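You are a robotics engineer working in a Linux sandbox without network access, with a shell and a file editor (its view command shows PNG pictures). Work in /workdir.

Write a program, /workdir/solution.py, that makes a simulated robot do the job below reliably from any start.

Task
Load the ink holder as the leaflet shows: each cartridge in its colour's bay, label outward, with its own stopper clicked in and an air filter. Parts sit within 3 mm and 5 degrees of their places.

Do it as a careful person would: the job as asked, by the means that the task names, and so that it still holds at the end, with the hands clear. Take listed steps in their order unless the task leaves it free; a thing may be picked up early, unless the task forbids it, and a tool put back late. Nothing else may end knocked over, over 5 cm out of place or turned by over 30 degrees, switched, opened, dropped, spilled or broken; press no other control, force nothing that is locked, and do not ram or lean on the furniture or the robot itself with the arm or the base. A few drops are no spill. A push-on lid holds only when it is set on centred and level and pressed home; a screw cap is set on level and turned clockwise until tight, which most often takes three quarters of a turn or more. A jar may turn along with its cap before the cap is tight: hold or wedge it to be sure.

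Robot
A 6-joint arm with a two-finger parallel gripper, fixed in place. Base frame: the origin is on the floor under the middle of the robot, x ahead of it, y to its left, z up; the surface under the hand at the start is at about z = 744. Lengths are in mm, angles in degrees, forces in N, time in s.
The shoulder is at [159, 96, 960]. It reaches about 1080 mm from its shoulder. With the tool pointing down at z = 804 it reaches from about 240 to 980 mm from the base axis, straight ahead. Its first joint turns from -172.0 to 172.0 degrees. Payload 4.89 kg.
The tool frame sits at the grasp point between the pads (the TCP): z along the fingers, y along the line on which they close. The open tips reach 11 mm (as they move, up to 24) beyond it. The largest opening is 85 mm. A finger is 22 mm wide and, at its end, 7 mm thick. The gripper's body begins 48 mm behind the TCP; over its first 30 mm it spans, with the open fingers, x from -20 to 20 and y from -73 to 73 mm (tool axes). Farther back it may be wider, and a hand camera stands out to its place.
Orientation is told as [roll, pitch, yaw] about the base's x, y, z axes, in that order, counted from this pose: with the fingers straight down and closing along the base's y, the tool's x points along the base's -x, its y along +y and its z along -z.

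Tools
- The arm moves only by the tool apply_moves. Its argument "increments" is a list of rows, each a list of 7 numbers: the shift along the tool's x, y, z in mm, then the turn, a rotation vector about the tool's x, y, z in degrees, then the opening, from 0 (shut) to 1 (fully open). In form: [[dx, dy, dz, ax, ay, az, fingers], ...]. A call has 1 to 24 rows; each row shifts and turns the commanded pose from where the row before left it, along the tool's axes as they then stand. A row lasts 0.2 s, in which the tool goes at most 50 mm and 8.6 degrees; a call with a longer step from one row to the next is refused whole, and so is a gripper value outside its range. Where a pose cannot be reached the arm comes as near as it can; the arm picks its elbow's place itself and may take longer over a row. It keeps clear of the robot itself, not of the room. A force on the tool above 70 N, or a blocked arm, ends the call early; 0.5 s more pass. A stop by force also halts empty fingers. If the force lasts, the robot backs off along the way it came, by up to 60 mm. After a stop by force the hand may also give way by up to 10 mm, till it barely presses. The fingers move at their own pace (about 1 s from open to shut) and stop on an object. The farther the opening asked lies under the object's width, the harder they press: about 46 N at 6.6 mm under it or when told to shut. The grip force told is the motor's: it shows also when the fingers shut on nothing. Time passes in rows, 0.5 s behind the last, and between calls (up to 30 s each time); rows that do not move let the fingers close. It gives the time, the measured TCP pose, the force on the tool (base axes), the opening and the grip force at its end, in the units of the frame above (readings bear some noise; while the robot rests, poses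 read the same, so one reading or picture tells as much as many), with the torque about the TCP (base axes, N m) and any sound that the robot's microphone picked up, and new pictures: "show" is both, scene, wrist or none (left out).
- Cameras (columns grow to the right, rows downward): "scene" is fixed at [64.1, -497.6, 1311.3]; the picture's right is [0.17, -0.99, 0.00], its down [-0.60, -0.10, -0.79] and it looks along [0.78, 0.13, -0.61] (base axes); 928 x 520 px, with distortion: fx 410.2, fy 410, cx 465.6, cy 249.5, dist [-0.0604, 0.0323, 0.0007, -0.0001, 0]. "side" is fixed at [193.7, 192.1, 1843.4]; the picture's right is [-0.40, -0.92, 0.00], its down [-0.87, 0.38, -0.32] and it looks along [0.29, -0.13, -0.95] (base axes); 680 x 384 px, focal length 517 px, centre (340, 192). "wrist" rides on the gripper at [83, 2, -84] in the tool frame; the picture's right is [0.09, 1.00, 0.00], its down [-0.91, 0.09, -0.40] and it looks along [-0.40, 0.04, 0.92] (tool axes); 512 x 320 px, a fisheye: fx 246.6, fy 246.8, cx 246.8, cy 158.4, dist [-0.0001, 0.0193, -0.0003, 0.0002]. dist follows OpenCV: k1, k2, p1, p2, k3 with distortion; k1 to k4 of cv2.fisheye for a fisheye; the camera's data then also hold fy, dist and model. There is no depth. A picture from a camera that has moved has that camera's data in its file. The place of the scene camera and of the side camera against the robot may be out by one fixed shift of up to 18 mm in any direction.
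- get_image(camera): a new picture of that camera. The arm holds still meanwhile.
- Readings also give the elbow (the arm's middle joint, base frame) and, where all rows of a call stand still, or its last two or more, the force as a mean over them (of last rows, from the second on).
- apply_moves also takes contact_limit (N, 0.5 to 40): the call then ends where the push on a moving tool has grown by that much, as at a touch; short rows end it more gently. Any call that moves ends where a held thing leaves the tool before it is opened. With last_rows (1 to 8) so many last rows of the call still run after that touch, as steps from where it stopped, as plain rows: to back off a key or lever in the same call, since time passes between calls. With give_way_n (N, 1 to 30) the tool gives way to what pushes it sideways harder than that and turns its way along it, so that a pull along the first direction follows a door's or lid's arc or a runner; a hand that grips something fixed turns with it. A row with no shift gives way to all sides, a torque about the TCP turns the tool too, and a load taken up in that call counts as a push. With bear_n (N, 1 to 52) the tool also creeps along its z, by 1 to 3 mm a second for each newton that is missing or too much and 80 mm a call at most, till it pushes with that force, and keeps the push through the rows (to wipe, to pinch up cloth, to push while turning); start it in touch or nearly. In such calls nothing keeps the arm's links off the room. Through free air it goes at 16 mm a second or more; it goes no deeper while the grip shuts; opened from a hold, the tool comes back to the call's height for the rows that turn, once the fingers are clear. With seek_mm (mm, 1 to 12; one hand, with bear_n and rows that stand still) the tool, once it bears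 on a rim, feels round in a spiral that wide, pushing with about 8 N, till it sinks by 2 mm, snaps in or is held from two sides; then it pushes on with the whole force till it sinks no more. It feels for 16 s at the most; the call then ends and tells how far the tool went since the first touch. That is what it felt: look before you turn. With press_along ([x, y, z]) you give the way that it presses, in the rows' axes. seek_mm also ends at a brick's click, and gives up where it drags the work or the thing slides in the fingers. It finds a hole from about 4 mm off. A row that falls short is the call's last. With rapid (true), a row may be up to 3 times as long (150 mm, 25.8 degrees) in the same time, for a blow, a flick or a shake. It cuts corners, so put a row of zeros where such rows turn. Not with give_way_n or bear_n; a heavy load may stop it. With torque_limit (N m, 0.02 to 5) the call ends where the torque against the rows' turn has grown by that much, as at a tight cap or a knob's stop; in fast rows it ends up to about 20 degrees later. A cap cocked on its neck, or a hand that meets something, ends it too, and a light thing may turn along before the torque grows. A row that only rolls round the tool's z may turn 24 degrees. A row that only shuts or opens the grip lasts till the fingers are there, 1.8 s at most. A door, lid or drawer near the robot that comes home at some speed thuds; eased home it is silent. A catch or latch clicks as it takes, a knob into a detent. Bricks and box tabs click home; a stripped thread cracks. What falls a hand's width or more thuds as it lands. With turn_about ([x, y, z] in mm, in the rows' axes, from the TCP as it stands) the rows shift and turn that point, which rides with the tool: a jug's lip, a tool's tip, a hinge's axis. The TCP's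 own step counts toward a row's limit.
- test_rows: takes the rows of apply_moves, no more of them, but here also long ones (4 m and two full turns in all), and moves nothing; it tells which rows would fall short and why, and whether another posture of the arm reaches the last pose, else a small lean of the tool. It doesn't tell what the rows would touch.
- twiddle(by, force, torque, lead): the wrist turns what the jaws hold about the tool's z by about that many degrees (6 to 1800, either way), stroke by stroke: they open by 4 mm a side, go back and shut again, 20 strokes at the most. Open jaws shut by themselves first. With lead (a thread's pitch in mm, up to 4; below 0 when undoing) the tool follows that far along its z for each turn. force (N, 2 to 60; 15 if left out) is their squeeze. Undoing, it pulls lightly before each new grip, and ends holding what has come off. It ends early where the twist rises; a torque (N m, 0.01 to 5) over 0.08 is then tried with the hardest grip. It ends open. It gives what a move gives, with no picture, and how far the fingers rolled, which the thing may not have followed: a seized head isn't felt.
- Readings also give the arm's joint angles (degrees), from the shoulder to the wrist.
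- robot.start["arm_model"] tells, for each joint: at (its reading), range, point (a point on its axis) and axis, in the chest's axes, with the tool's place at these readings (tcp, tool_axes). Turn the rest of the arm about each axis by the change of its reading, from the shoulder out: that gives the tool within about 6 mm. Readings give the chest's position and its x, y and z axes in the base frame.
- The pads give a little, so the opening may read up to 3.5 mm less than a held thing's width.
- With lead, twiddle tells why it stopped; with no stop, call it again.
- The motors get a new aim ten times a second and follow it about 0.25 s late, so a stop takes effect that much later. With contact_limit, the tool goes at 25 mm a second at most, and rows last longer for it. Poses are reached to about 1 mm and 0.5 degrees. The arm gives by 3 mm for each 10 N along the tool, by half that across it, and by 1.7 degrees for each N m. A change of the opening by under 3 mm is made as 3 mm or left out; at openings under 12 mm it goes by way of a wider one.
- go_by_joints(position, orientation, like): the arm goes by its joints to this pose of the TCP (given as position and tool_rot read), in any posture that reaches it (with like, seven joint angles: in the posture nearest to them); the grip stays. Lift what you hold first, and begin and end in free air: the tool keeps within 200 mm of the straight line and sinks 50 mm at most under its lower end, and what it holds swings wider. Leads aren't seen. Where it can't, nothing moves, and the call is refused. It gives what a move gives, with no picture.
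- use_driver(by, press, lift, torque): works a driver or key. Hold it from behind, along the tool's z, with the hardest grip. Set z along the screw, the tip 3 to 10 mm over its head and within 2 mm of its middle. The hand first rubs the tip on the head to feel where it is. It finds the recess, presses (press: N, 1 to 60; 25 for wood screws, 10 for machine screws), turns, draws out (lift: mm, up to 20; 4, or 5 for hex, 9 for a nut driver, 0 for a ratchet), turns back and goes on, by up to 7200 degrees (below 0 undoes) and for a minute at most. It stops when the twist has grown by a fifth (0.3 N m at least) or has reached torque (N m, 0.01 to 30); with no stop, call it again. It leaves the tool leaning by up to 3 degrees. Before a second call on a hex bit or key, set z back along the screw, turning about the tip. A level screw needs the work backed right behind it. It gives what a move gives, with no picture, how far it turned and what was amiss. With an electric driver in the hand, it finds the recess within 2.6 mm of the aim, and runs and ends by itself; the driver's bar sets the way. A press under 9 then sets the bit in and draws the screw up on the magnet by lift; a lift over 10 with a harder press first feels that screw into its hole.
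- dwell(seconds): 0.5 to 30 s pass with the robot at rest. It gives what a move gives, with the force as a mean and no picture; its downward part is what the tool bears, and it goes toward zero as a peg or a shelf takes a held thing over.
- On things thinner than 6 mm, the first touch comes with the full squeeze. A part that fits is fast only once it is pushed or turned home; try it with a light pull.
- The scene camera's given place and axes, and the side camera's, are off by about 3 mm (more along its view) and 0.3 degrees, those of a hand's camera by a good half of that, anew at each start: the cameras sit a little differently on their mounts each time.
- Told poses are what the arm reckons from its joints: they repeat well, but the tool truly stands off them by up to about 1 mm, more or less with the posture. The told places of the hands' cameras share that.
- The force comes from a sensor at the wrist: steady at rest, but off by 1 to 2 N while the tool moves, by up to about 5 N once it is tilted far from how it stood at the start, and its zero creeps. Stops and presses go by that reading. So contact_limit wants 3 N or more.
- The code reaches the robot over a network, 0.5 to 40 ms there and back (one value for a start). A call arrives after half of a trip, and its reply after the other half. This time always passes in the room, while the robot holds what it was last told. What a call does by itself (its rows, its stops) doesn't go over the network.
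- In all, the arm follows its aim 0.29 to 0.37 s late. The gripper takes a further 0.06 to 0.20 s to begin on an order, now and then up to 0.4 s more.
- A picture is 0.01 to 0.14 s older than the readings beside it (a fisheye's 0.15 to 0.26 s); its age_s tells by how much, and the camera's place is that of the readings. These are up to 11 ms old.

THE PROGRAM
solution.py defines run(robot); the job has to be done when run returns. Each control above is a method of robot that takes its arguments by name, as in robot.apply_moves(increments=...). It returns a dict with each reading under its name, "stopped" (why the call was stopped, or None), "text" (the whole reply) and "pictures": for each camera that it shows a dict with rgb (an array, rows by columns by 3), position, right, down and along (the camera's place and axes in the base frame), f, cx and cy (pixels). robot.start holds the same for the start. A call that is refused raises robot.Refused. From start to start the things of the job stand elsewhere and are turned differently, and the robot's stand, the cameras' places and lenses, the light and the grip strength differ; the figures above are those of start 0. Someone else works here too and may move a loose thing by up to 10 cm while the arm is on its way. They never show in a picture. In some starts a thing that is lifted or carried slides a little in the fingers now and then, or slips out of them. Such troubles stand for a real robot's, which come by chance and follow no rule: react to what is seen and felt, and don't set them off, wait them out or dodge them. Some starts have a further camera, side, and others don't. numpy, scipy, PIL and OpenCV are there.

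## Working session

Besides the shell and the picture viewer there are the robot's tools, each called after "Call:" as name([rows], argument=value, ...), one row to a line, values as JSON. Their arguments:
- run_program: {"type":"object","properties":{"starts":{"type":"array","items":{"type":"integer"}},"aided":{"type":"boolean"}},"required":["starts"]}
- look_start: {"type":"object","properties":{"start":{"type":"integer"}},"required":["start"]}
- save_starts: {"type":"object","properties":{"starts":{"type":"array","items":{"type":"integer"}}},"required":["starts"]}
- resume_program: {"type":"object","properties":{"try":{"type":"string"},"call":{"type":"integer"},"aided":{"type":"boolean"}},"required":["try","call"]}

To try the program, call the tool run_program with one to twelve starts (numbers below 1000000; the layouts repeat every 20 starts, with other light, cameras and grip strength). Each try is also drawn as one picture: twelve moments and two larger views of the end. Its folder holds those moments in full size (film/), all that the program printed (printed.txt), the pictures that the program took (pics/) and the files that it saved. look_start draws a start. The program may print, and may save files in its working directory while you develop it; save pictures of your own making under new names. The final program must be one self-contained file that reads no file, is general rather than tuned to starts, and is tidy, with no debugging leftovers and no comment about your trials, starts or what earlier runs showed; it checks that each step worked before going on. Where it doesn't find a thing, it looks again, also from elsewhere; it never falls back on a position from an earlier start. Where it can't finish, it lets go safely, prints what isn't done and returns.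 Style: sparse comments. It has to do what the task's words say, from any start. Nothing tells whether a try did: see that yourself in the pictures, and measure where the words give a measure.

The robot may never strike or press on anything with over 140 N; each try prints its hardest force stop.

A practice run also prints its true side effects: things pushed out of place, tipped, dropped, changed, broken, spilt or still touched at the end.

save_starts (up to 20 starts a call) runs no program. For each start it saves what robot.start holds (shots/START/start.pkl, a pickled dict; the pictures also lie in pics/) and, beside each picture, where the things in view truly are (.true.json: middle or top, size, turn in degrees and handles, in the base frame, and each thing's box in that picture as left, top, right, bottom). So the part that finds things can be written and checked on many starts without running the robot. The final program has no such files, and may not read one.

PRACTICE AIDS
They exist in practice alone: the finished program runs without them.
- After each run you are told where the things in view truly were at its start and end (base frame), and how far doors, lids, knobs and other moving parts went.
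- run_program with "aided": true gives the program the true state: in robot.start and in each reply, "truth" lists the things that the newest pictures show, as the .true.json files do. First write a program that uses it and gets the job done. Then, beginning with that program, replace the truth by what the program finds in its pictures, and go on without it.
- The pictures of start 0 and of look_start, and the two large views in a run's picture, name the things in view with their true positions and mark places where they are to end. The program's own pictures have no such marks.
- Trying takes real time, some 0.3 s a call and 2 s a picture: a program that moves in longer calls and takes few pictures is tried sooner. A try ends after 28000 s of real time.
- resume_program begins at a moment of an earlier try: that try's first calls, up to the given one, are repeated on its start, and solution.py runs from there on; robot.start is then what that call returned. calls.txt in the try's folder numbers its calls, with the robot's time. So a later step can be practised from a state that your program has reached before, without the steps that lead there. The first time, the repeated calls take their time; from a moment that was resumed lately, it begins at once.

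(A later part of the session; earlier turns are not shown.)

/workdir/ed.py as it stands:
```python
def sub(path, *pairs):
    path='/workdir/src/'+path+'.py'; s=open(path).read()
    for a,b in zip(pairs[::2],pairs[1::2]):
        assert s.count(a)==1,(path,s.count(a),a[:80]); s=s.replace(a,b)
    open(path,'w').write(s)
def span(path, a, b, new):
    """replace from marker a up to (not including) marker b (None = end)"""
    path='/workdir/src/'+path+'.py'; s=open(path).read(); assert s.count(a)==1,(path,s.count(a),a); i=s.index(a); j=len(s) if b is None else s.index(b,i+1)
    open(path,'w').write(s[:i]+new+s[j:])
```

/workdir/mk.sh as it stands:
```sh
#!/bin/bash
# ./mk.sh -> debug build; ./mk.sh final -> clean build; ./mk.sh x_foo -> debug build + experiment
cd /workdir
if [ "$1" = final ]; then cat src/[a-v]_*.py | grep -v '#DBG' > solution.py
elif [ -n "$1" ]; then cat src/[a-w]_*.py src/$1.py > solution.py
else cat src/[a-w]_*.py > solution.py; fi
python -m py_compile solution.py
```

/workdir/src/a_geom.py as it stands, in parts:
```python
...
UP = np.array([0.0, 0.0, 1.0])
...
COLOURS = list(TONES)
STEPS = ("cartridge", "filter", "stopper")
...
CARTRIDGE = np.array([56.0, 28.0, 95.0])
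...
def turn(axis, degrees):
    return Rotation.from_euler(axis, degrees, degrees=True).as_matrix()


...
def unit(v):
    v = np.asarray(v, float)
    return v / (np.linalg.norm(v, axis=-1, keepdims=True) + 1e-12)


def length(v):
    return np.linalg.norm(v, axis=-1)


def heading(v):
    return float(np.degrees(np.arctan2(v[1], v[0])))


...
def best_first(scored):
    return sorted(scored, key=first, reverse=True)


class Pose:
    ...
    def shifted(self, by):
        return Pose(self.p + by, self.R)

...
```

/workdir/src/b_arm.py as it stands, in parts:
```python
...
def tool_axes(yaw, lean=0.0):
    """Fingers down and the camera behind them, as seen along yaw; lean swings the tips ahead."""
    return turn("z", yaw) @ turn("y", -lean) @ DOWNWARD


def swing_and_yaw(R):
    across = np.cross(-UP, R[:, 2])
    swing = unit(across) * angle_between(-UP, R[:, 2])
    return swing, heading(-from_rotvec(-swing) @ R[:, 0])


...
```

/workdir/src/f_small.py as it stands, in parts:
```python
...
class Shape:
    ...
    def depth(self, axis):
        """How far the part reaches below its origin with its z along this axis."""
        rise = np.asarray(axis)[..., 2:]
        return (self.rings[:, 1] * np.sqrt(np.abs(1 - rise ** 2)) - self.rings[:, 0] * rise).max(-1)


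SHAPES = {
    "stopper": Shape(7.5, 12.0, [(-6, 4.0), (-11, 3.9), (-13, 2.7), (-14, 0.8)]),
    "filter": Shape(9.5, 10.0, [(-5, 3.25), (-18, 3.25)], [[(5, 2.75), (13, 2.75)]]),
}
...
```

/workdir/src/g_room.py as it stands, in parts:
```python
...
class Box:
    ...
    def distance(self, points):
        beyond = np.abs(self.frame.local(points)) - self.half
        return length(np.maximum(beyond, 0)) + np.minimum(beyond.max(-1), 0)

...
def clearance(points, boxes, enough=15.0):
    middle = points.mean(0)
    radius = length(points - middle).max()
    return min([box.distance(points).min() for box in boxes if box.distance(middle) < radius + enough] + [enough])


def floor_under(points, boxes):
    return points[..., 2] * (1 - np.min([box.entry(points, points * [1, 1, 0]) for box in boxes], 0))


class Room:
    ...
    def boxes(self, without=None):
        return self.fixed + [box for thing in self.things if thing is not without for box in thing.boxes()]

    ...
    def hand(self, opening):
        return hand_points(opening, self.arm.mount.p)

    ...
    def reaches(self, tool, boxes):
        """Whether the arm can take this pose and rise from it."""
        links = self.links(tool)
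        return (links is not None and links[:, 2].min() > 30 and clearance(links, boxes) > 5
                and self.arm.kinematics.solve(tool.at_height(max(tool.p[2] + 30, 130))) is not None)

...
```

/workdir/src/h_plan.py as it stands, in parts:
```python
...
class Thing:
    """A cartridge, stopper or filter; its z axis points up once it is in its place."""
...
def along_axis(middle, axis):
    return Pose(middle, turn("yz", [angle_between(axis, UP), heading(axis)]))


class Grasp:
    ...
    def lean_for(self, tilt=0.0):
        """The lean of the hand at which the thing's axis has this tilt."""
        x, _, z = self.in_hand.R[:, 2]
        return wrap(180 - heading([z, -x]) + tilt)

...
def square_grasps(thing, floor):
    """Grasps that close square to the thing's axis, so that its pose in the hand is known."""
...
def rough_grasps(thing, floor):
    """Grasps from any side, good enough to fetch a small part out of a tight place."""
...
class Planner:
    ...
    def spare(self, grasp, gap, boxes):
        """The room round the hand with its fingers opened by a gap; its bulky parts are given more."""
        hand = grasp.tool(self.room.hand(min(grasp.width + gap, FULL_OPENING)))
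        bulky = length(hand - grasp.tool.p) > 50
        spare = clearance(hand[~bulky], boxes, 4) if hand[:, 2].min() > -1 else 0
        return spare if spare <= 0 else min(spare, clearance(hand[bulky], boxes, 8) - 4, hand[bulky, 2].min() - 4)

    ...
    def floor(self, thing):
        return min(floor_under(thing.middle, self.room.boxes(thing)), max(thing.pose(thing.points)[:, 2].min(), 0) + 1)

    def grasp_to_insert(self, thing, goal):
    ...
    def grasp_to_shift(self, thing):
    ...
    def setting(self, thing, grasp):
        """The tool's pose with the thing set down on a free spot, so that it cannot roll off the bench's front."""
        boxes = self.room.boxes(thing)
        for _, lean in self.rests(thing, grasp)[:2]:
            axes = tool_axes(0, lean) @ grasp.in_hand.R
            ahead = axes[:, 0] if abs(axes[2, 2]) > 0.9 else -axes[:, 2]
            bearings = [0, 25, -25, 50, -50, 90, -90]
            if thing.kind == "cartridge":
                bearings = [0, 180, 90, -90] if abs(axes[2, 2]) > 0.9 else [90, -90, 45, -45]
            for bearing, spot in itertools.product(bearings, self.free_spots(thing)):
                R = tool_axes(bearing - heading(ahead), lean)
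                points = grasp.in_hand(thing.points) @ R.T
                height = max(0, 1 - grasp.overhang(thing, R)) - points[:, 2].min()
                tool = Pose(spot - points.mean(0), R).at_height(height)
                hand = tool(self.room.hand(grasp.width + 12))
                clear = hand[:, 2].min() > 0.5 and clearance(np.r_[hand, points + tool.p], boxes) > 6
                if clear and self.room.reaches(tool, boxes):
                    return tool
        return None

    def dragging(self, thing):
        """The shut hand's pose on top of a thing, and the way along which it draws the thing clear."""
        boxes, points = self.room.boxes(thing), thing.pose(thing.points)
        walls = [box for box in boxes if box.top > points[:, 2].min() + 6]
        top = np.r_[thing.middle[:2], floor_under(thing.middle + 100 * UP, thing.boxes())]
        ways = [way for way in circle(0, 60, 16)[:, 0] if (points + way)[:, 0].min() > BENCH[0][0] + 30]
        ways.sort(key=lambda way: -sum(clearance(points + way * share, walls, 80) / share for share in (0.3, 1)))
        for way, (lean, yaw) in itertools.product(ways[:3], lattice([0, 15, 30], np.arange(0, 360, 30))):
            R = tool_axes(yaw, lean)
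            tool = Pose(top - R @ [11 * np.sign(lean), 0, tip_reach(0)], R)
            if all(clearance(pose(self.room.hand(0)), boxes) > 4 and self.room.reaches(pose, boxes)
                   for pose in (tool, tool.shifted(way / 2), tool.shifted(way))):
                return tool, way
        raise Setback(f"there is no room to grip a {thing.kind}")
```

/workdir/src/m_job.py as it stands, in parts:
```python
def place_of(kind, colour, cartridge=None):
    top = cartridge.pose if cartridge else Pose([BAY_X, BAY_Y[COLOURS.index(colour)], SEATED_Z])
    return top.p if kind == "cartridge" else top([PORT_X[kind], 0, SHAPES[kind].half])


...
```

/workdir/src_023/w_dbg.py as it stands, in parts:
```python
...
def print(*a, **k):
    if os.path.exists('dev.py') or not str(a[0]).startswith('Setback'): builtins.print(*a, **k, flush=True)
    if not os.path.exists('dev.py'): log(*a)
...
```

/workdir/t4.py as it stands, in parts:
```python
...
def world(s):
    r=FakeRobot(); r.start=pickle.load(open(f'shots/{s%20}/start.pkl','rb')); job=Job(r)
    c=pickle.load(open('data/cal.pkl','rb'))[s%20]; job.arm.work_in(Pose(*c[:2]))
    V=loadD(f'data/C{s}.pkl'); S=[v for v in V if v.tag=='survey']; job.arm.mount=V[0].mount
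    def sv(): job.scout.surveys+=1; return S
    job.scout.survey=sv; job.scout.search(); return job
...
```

```bash
cd /workdir && export OMP_NUM_THREADS=1; cat > t7.py <<'EOF'
from t4 import *
rng=np.random.default_rng(1)
import collections
for s in map(int,sys.argv[1:]):
    job=world(s); P=job.planner; room=job.room
    C={t.colour:t for t in room.things if t.kind=='cartridge'}; res=collections.Counter()
    for col in COLOURS:
      c=C[col]; p0=c.pose.p.copy()
      for k in range(8):
        while True:
            R=turn('z',rng.uniform(0,360))@turn('y',90)@turn('z',90*rng.integers(4)); h=abs(R[2])@CARTRIDGE/2
            u=rng.random(); p=np.r_[(p0*u+(1-u)*place_of('cartridge',col))[:2]+rng.normal(size=2)*50,h]
            c.pose=Pose(p,R)@Pose([0,0,47.5])
            if clearance(c.pose(c.points),room.boxes(c))>0 and p[0]>-240: break
        seq=''
        for step in range(6):
            if c.tilt<1: seq+='.'; break
            g=P.grasp_to_shift(c)
            if g: c.pose=P.setting(c,g)@g.in_hand; seq+='s'
            else:
                try: tool,way=P.dragging(c); c.pose=c.pose.shifted(way); seq+='d'
                except Setback: seq+='X'; break
        res[seq]+=1
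        if not seq.endswith('.') or 'd' in seq: print('  ',s,col,p,heading(R[:,2])//1,seq,c.middle)
      c.pose=Pose(place_of('cartridge',col))
    print(s,dict(res))
EOF
(python t7.py 100 101 102 103 > /tmp/a.txt 2>&1 &  python t7.py 105 106 108 110 > /tmp/b.txt 2>&1; wait); cat /tmp/a.txt /tmp/b.txt | grep -v "^   0 " | cut -c1-160
```

```text
   100 magenta [-46.7 289.3  14. ] 12.0 ds. [-145.   225.    47.5]
   100 magenta [-30.8 175.1  28. ] 23.0 ds. [-145.   250.    47.5]
   100 yellow [69.9 58.8 28. ] -80.0 dss. [-145.   250.    47.5]
   100 grey [-71.8   5.   28. ] 91.0 dddss. [-145.   250.    47.5]
100 {'s.': 22, 'ss.': 22, 'ds.': 2, 'dss.': 1, 'dddss.': 1}
   101 cyan [ 70.6 174.   14. ] 170.0 ssssss [-145.  300.   14.]
   101 cyan [146.4 139.   28. ] -53.0 ssssss [-145.  300.   28.]
   101 cyan [ 94.7 191.7  28. ] -113.0 ssssss [-145.  300.   28.]
   101 cyan [100.  152.1  14. ] -130.0 ssssss [-145.  300.   14.]
   101 cyan [120.1 188.3  14. ] 125.0 ssssss [-145.  300.   14.]
   101 cyan [ 75.3 138.2  28. ] -82.0 ssssss [-145.  350.   28.]
   101 magenta [ 57.8 246.8  14. ] 91.0 ssssss [-145.  300.   14.]
   101 magenta [ 28.9 268.5  28. ] 21.0 ssssss [-145.  300.   28.]
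   101 magenta [-24.6 203.2  28. ] -23.0 ssssss [-145.  300.   28.]
   101 magenta [ 44.6 255.4  28. ] -12.0 ssssss [-145.  300.   28.]
   101 magenta [ 21.7 249.4  28. ] -118.0 ssssss [-145.  300.   28.]
   101 magenta [121.8 175.3  28. ] 58.0 ssssss [-145.  300.   28.]
   101 magenta [135.  219.4  28. ] -64.0 ssssss [-145.  300.   28.]
   101 yellow [-119.9  190.1   28. ] -63.0 ssssss [-145.  200.   28.]
   101 yellow [-92.8 144.3  28. ] 23.0 ssssss [-145.  175.   28.]
101 {'ss.': 17, 's.': 16, 'ssssss': 15}
   102 black [-72.3  56.2  28. ] 82.0 dss. [-145.   100.    47.5]
   102 magenta [-73.8  27.8  28. ] 96.0 ds. [-145.   100.    47.5]
   102 magenta [-76.3 126.7  28. ] 78.0 ds. [-145.   150.    47.5]
102 {'dss.': 1, 'ss.': 28, 's.': 17, 'ds.': 2}
   103 black [-139.7  280.1   28. ] -66.0 ssssss [-145.  300.   28.]
   103 black [ -6.4 215.8  14. ] -160.0 ssssss [-145.  300.   14.]
   103 black [-104.3  274.6   28. ] -83.0 ssssss [-145.  300.   28.]
   103 black [-177.   282.4   14. ] -50.0 ssssss [-145.  300.   14.]
   103 cyan [ 33.4 265.5  28. ] -10.0 ssssss [-145.  300.   28.]
   103 cyan [ 86.1 308.1  14. ] 5.0 ssssss [-145.  300.   14.]
   103 cyan [142.3 277.7  14. ] 3.0 ssssss [-145.  300.   14.]
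   103 cyan [133.1 324.   28. ] -142.0 ssssss [-145.  325.   28.]
   103 cyan [ 13.6 265.8  14. ] -71.0 ssssss [-145.  300.   14.]
   103 cyan [ 93.4 304.4  28. ] 117.0 ssssss [-145.  300.   28.]
   103 cyan [114.7  75.9  14. ] -81.0 ssssss [-145.  300.   14.]
   103 magenta [104.6 182.1  14. ] -137.0 ssssss [-145.  300.   14.]
   103 magenta [137.1 221.2  28. ] 16.0 ssssss [-145.  300.   28.]
   103 magenta [117.  162.9  28. ] -66.0 ssssss [-145.  300.   28.]
   103 magenta [97.  86.7 14. ] -59.0 ssssss [-145.  300.   14.]
   103 magenta [ 76.5 215.1  28. ] -102.0 ssssss [-145.  300.   28.]
103 {'ssssss': 16, 's.': 17, 'ss.': 15}
 18, 0), ('s', 'yellow', 61, -370, 8, 90), ('f', None, 81, -45, 18, 0), ('f', None, -111, -82, 18, 0), ('f', None, -106, 22, 19, 0), ('s', 'black', -104, -390, 
   105 black [148.5 162.9  14. ] 152.0 ssssss [-145.  250.   14.]
   105 black [ 83.9 171.9  28. ] -177.0 ssssss [-145.   50.   28.]
   105 black [168.9 144.6  14. ] 68.0 dsssss [-145.  250.   14.]
   105 black [ 99.5 181.7  14. ] -38.0 ssssss [-145.   25.   14.]
   105 black [113.8 122.4  14. ] -30.0 ssssss [-145.  250.   14.]
   105 black [108.2 125.4  28. ] -99.0 ssssss [-145.   50.   28.]
   105 black [103.3 141.1  28. ] -86.0 ssssss [-145.   50.   28.]
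   105 magenta [72.6 88.5 28. ] -80.0 dss. [-145.     0.    47.5]
   105 orange [-97.1  22.5  28. ] 91.0 ds. [-145.    75.    47.5]
   105 grey [182.5   4.8  14. ] -77.0 dss. [-145.    25.    47.5]
105 {'ssssss': 6, 'dsssss': 1, 'ss.': 17, 's.': 21, 'dss.': 2, 'ds.': 1}
   106 black [-180.8  268.6   28. ] -65.0 ssssss [-145.  275.   28.]
   106 black [-143.   191.8   28. ] -16.0 ssssss [-145.  250.   28.]
   106 black [-81.2 251.7  14. ] -126.0 ssssss [-145.  250.   14.]
   106 cyan [ 77.  156.6  14. ] -50.0 dsssss [-145.  250.   14.]
   106 cyan [ 69.  221.4  28. ] -72.0 ssssss [-145.  250.   28.]
   106 cyan [ 58.6 229.   14. ] -10.0 ssssss [-145.  250.   14.]
   106 cyan [  4.  229.2  14. ] -15.0 ssssss [-145.  250.   14.]
   106 magenta [ 97.3 151.4  28. ] -113.0 ssssss [-145.  250.   28.]
   106 magenta [ 85.5 214.4  14. ] -65.0 ssssss [-145.  250.   14.]
   106 magenta [ 81.7 107.5  28. ] -82.0 dsssss [-145.  250.   28.]
   106 magenta [160.6 188.5  14. ] 91.0 ds. [-145.   250.    47.5]
   106 magenta [ 92.  232.7  28. ] 21.0 ssssss [-145.  250.   28.]
   106 magenta [118.2 213.7  28. ] -12.0 ssssss [-145.  250.   28.]
   106 magenta [119.9 193.7  28. ] -118.0 ssssss [-145.  250.   28.]
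   106 magenta [ 89.2 123.2  14. ] 99.0 ds. [-145.   250.    47.5]
   106 yellow [103.2  56.5  14. ] 150.0 ssssss [-145.  250.   14.]
   106 yellow [109.9 -61.1  14. ] 66.0 ssssss [-145.  250.   14.]
   106 yellow [139.1 -44.8  14. ] -73.0 ssssss [-145.  250.   14.]
   106 yellow [155.6  14.9  14. ] 66.0 dss. [-145.   275.    47.5]
   106 yellow [105.2   2.3  14. ] 134.0 ssssss [-145.  250.   14.]
   106 yellow [122.   66.6  28. ] -41.0 ssssss [-145.  250.   28.]
106 {'s.': 20, 'ssssss': 16, 'dsssss': 2, 'ss.': 7, 'ds.': 2, 'dss.': 1}
   108 black [-51.4 210.   14. ] -161.0 ssssss [-145.  300.   14.]
   108 black [-73.2 267.5  14. ] 89.0 ssssss [-145.  300.   14.]
   108 black [-141.3  248.    28. ] 24.0 ssssss [-145.  300.   28.]
   108 black [-45.3 248.1  28. ] -180.0 ssssss [-145.  300.   28.]
   108 black [-112.5  284.6   28. ] 4.0 ssssss [-145.  300.   28.]
   108 black [-55.9 197.8  28. ] -128.0 ssssss [-145.  300.   28.]
   108 black [-42.3 232.3  28. ] -92.0 ssssss [-145.  300.   28.]
   108 cyan [104.1  78.6  28. ] -57.0 ssssss [-145.  300.   28.]
   108 cyan [125.2 114.6  14. ] -83.0 ssssss [-145.  300.   14.]
   108 cyan [ 99.4 104.9  14. ] -136.0 ssssss [-145.  300.   14.]
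   108 cyan [123.9  39.9  28. ] -70.0 ssssss [-145.  300.   28.]
   108 cyan [94.4 82.3 28. ] 107.0 ssssss [-145.  300.   28.]
   108 cyan [113.7  52.7  28. ] -7.0 ssssss [-145.  300.   28.]
   108 cyan [ 87.7 107.   14. ] -80.0 ssssss [-145.  300.   14.]
   108 magenta [ 88.2 132.2  14. ] 125.0 ssssss [-145.  300.   14.]
   108 magenta [ 53.4 229.   28. ] 161.0 ssssss [-145.  300.   28.]
   108 magenta [-38.9 208.1  14. ] 77.0 ssssss [-145.  300.   14.]
   108 magenta [-104.8  116.8   14. ] -176.0 dsssss [-145.  300.   14.]
   108 magenta [ 61.2 220.8  28. ] -114.0 ssssss [-145.  300.   28.]
   108 yellow [-99.4 -34.8  28. ] 96.0 ssssss [-145.  300.   28.]
   108 orange [130.5 282.8  14. ] -72.0 ssssss [-145.  300.   14.]
   108 orange [107.8 322.2  28. ] -61.0 ssssss [-145.  325.   28.]
   108 orange [ 97.2 250.3  14. ] -55.0 ssssss [-145.  300.   14.]
108 {'ssssss': 22, 'ss.': 10, 's.': 15, 'dsssss': 1}
   110 black [-51.4 213.1  28. ] 34.0 dsssss [-145.  325.   28.]
   110 black [-193.   266.1   28. ] 40.0 ssssss [-145.  325.   28.]
   110 black [-134.   262.7   28. ] 20.0 dsssss [-145.  325.   28.]
   110 black [-85.7 208.9  28. ] 33.0 X [-85.7 208.9  28. ]
   110 black [-208.8  358.3   28. ] -66.0 ssssss [-145.  350.   28.]
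   110 magenta [120.1 227.2  14. ] 3.0 ssssss [-145.  325.   14.]
   110 magenta [ 48.8 250.5  28. ] 117.0 ssssss [-145.  325.   28.]
   110 magenta [ 72.4 266.1  14. ] -10.0 ssssss [-145.  325.   14.]
   110 yellow [ 38.3 241.7  14. ] -137.0 ssssss [-145.  325.   14.]
   110 yellow [-35.2 356.7  28. ] 108.0 ssssss [-145.  350.   28.]
   110 yellow [ 36.5 335.7  28. ] 16.0 ssssss [-145.  325.   28.]
   110 yellow [-30.6 211.3  28. ] 31.0 dss. [-145.   100.    47.5]
   110 yellow [  9.3 276.   28. ] -102.0 ssssss [-145.  325.   28.]
   110 yellow [-96.6  99.8  14. ] -96.0 ds. [-145.    25.    47.5]
110 {'dsssss': 2, 's.': 15, 'ssssss': 9, 'X': 1, 'ss.': 19, 'dss.': 1, 'ds.': 1}
```

```bash
cd /workdir && export OMP_NUM_THREADS=1; python - <<'EOF'
from ed import *
sub('h_plan','''            ahead = axes[:, 0] if abs(axes[2, 2]) > 0.9 else -axes[:, 2]
''','''            standing = abs(axes[2, 2]) > 0.9
            ahead = axes[:, 0] if standing else -axes[:, 2]
''','[0, 180, 90, -90] if abs(axes[2, 2]) > 0.9 else [90, -90, 45, -45]','[0, 180, 90, -90] if standing else [90, -90, 45, -45, 0, 135, -135]',
'''                if clear and self.room.reaches(tool, boxes):
                    return tool
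        return None
''','''                if clear and self.room.reaches(tool, boxes):
                    if thing.kind != "cartridge" or standing or self.can_raise(tool @ grasp.in_hand, boxes):
                        return tool
        return None

    def can_raise(self, pose, boxes):
        """Whether a cartridge that lies so can be gripped in a way that stands it up."""
        grasps = (grasp for grasp in square_grasps(Thing("cartridge", pose), 0) if abs(grasp.lean_for()) < 56)
        return any(self.spare(grasp, 14, boxes) > 3 and self.room.reaches(grasp.tool, boxes) for grasp in grasps)
''')
EOF
sed -i "s/if not seq.endswith('.') or 'd' in seq/if not seq.endswith('.')/" t7.py
cat > t8.py <<'EOF'
from t4 import *
rng=np.random.default_rng(2)
import collections
for s in map(int,sys.argv[1:]):
    job=world(s); P=job.planner; room=job.room; res=collections.Counter()
    for t in room.things:
        if t.kind=='cartridge': t.pose=Pose(place_of('cartridge',t.colour))
    for kind in ('filter','stopper'):
     for col,c in zip(COLOURS,[t for t in room.things if t.kind==kind]):
      p0=c.pose.p.copy(); col=c.colour or col; goal=place_of(kind,col)
      for k in range(3):
        while True:
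            tilt=rng.choice([90,90,180,120] if kind=='stopper' else [90,129,50]); ax=turn('yz',[tilt,rng.uniform(0,360)])@UP
            u=rng.random(); p=np.r_[(p0*u+(1-u)*goal)[:2]+rng.normal(size=2)*50,200]; fl=floor_under(p,room.fixed); p[2]=fl+SHAPES[kind].depth(ax)
            c.pose=along_axis(p,ax)
            if clearance(c.pose(c.points),room.boxes(c))>-0.1 and p[0]>-240 and fl<50: break
        seq=''
        for step in range(4):
            if P.grasp_to_insert(c,goal): seq+='.'; break
            g=P.grasp_to_shift(c)
            if g:
                c.pose=P.setting(c,g)@g.in_hand; seq+='s'
                ax=c.pose.R[:,2]; ax=unit(ax*[1,1,0]) if 60<c.tilt<110 else ax; c.pose=along_axis(np.r_[c.pose.p[:2],SHAPES[kind].depth(ax)],ax)
            else:
                try: tool,way=P.dragging(c); c.pose=c.pose.shifted(way); seq+='d'
                except Setback: seq+='X'; break
        res[seq]+=1
        if not seq.endswith('.') or 'd' in seq: print('  ',s,kind,col,tilt,p,heading(ax)//1,seq,c.middle,round(c.tilt),flush=True)
      c.pose=Pose(goal)
    print(s,dict(res))
EOF
(python t7.py 100 101 102 103 105 106 108 110 > /tmp/a.txt 2>&1 &  timeout 500 python t8.py 100 101 105 108 110 > /tmp/b.txt 2>&1; wait); cat /tmp/a.txt /tmp/b.txt | grep -av "^   0 " | cut -c1-130
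```

```text
100 {'s.': 22, 'ss.': 22, 'ds.': 2, 'dss.': 1, 'dddss.': 1}
101 {'ss.': 32, 's.': 16}
102 {'dss.': 1, 'ss.': 28, 's.': 17, 'ds.': 2}
103 {'ss.': 31, 's.': 17}
105 {'ss.': 21, 'sss.': 2, 's.': 22, 'ds.': 3}
106 {'s.': 23, 'ss.': 23, 'dss.': 1, 'ds.': 1}
108 {'ss.': 28, 's.': 18, 'ds.': 2}
110 {'ss.': 30, 's.': 16, 'dss.': 2}
47, 95, 0), ('c', 'yellow', 126, 259, 95, 0), ('s', 'magenta', 136, -132, 8, 90), ('s', 'orange', 20, -387, 8, 90), ('s', 'yellow'
Traceback (most recent call last):
  File "/workdir/t8.py", line 28, in <module>
    if not seq.endswith('.') or 'd' in seq: print('  ',s,kind,col,tilt,p,heading(ax)//1,seq,c.middle,round(c.tilt),flush=True)
                                            ~~~~~^^^^^^^^^^^^^^^^^^^^^^^^^^^^^^^^^^^^^^^^^^^^^^^^^^^^^^^^^^^^^^^^^^^^^^^^^^^^^
  File "/workdir/src/w_dbg.py", line 11, in print
    if os.path.exists('dev.py') or not str(a[0]).startswith('Setback'): builtins.print(*a, **k, flush=True)
                                                                        ~~~~~~~~~~~~~~^^^^^^^^^^^^^^^^^^^^^
TypeError: print() got multiple values for keyword argument 'flush'
, ('s', 'grey', 148, -162, 8, 90), ('f', None, 112, -480, 18, 0)]
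```

```bash
cd /workdir && export OMP_NUM_THREADS=1; sed -i 's/,flush=True)/)/' t8.py; (timeout 550 python t8.py 100 101 102 103 | cat > /tmp/a.txt 2>&1 &  timeout 550 python t8.py 105 106 108 110 | cat > /tmp/b.txt 2>&1; wait); cat /tmp/a.txt /tmp/b.txt | grep -av "^   0 " | cut -c1-130
```

```text
   100 stopper magenta 120 [92.4 -5.9  9.5] 180.0 ssss [-153.5   50.     7.5] 90
   100 stopper yellow 90 [-109.7   51.6    7.5] 180.0 ssss [-153.5   50.     7.5] 90
100 {'s.': 12, 'ss.': 11, '.': 8, 'ssss': 2}
   101 stopper yellow 90 [ 44.5 -83.9  53.2] 54.0 X [ 44.5 -83.9  53.2] 90
101 {'s.': 22, '.': 8, 'ss.': 5, 'X': 1}
   102 stopper magenta 120 [ 55.7 -96.7   9.5] 52.0 X [ 55.7 -96.7   9.5] 120
   102 stopper orange 90 [ 25.6 -46.   53.2] -177.0 X [ 25.6 -46.   53.2] 90
102 {'.': 9, 's.': 18, 'ss.': 6, 'X': 2, 'sss.': 1}
   103 filter magenta 129 [ 59.  -90.8  10.5] -70.0 X [ 59.  -90.8  10.5] 129
103 {'ss.': 8, 's.': 19, '.': 8, 'X': 1}
   105 filter magenta 129 [  60.9 -128.2   10.5] 180.0 ds. [-145.8  -75.     9.5] 90
   105 filter yellow 129 [  56.6 -121.    10.5] -112.0 X [  56.6 -121.    10.5] 129
   105 stopper cyan 90 [58.5 34.5  7.5] 116.0 X [58.5 34.5  7.5] 90
105 {'s.': 14, 'ss.': 9, 'ds.': 1, '.': 10, 'X': 2}
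106 {'s.': 18, '.': 12, 'ss.': 6}
   108 stopper yellow 90 [ 18.3 -92.5  53.2] -6.0 X [ 18.3 -92.5  53.2] 90
108 {'ss.': 11, '.': 11, 's.': 13, 'X': 1}
110 {'s.': 21, '.': 7, 'ss.': 7, 'sss.': 1}
```

```bash
cd /workdir && export OMP_NUM_THREADS=1; python - <<'EOF'
from ed import *
sub('h_plan','''                if clear and self.room.reaches(tool, boxes):
                    if thing.kind != "cartridge" or standing or self.can_raise(tool @ grasp.in_hand, boxes):
                        return tool
''','''                laid = Thing(thing.kind, tool @ grasp.in_hand)
                if clear and self.room.reaches(tool, boxes) and (standing or self.can_raise(laid, boxes)):
                    return tool
''')
span('h_plan','    def can_raise','    def dragging','''    def can_raise(self, thing, boxes):
        """Whether a lying thing can be gripped in a way that stands it up."""
        if thing.kind != "cartridge":
            return self.room.reaches(Pose(thing.pose.p + 15 * UP, tool_axes(heading(-thing.pose.R[:, 2]), 25)), boxes)
        grasps = (grasp for grasp in square_grasps(thing, 0) if abs(grasp.lean_for()) < 56)
        return any(self.spare(grasp, 14, boxes) > 3 and self.room.reaches(grasp.tool, boxes) for grasp in grasps)

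''')
EOF
python - <<'EOF' 2>&1 | grep -av "^   0 " | cut -c1-200
from t4 import *
import collections
job=world(105); P=job.planner; room=job.room
room.things=[Thing(k,Pose(place_of(k,c))) for k in STEPS[:2] for c in COLOURS]
for kind,tilt,p,hd in (('stopper',90,[58.5,34.5,7.5],116),('filter',129,[56.6,-121,10.5],-112),('stopper',120,[55.7,-96.7,9.5],52),('filter',129,[59,-90.8,10.5],-70),('stopper',90,[44.5,-83.9,53.2],54),('stopper',90,[25.6,-46,53.2],-177)):
    c=Thing(kind,along_axis(np.array(p),turn('yz',[tilt,hd])@UP)); boxes=room.boxes(c)
    g=P.grasp_to_shift(c); print(kind,p,g and (g.square,round(g.hold,1),swing_and_yaw(g.tool.R)))
    if not g:
        L=[]
        for g in rough_grasps(c,P.floor(c)):
            if g.hold>0.7:
                h=g.tool(room.hand(g.width+4)); L.append((clearance(h,boxes),P.spare(g,4,boxes),g))
        for cl,sp,g in best_first(L)[:3]:
            h=g.tool(room.hand(g.width+4)); d=np.min([b.distance(h) for b in boxes],0); bulky=length(h-g.tool.p)>50
            print('    %.1f %.1f'%(cl,sp),swing_and_yaw(g.tool.R),room.reaches(g.tool,boxes),h[d.argmin()],'bulky',d[bulky].min().round(1),h[bulky][d[bulky].argmin()])
EOF
```

```text
stopper [58.5, 34.5, 7.5] (False, 4, (array([-2.3, 17.8,  0. ]), -172.5))
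filter [56.6, -121, 10.5] None
    -0.7 -0.7 (array([-9. , 15.6,  0. ]), -150.0) True [  44.8 -104.2   19.7] bulky 0.6 [193.4 -56.1 118. ]
    -0.7 -4.7 (array([-9. , 15.6,  0. ]), -150.0) True [194.7 -55.4 117.5] bulky -0.7 [194.7 -55.4 117.5]
    -1.9 -1.9 (array([-9. , 15.6,  0. ]), -150.0) True [  43.6 -104.9   20.2] bulky 0.3 [ 34.3 -69.9  59.2]
stopper [55.7, -96.7, 9.5] None
    -1.9 -0.4 (array([ 2.3,  8.7, -0. ]), 165.0) False [  42.7 -141.6   43.8] bulky -1.9 [  42.7 -141.6   43.8]
    -1.9 -1.9 (array([ 2.3,  8.7, -0. ]), 165.0) False [  43.6 -132.2   43.8] bulky -1.9 [  41.2 -141.2   43.8]
    -2.1 -2.1 (array([-0., 18.,  0.]), -180.0) True [  43.4 -109.6    7.2] bulky -2.1 [196.1 -72.2 105.3]
filter [59, -90.8, 10.5] None
    -1.1 -5.1 (array([-10.3,  24.9,   0. ]), -157.5) True [195.1 -47.2  44.8] bulky -1.1 [195.1 -47.2  44.8]
    -1.5 -1.4 (array([-10.3,  24.9,   0. ]), -157.5) True [196.8 -46.5  79.2] bulky -1.5 [196.8 -46.5  79.2]
    -1.8 -1.2 (array([-2.3,  8.7,  0. ]), -165.0) True [ 39.5 -33.8  43.9] bulky -1.8 [ 39.5 -33.8  43.9]
stopper [44.5, -83.9, 53.2] (False, 4, (array([-0.,  9.,  0.]), -180.0))
stopper [25.6, -46, 53.2] None
    -6.9 -6.9 (array([ 0., -0.,  0.]), -89.99999999999999) True [ -2.8 -66.  100.1] bulky -5.5 [-15.5 -32.   99.4]
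    -6.9 -6.9 (array([ 0., -0.,  0.]), 89.99999999999999) True [ 21.4 -26.  100.1] bulky -5.5 [-15.5 -32.   99.4]
    -7.0 -7.0 (array([-0., 27.,  0.]), -180.0) True [ 27.  -29.2  56.2] bulky 0.7 [193.3 -47.2 129.4]
```

```bash
cd /workdir && export OMP_NUM_THREADS=1; ./mk.sh final; python lint.py; ./mk.sh; (timeout 300 python t8.py 100 | cat > /tmp/a.txt 2>&1 &  timeout 300 python t8.py 102 | cat > /tmp/b.txt 2>&1; wait); cat /tmp/a.txt /tmp/b.txt | grep -av "^   0 " | cut -c1-130
```

```text
unused global []
100 {'s.': 13, 'ss.': 12, '.': 8}
   102 filter cyan 129 [  56.3 -117.9   10.5] -147.0 X [  56.3 -117.9   10.5] 129
102 {'s.': 16, 'ss.': 8, 'X': 1, '.': 11}
```

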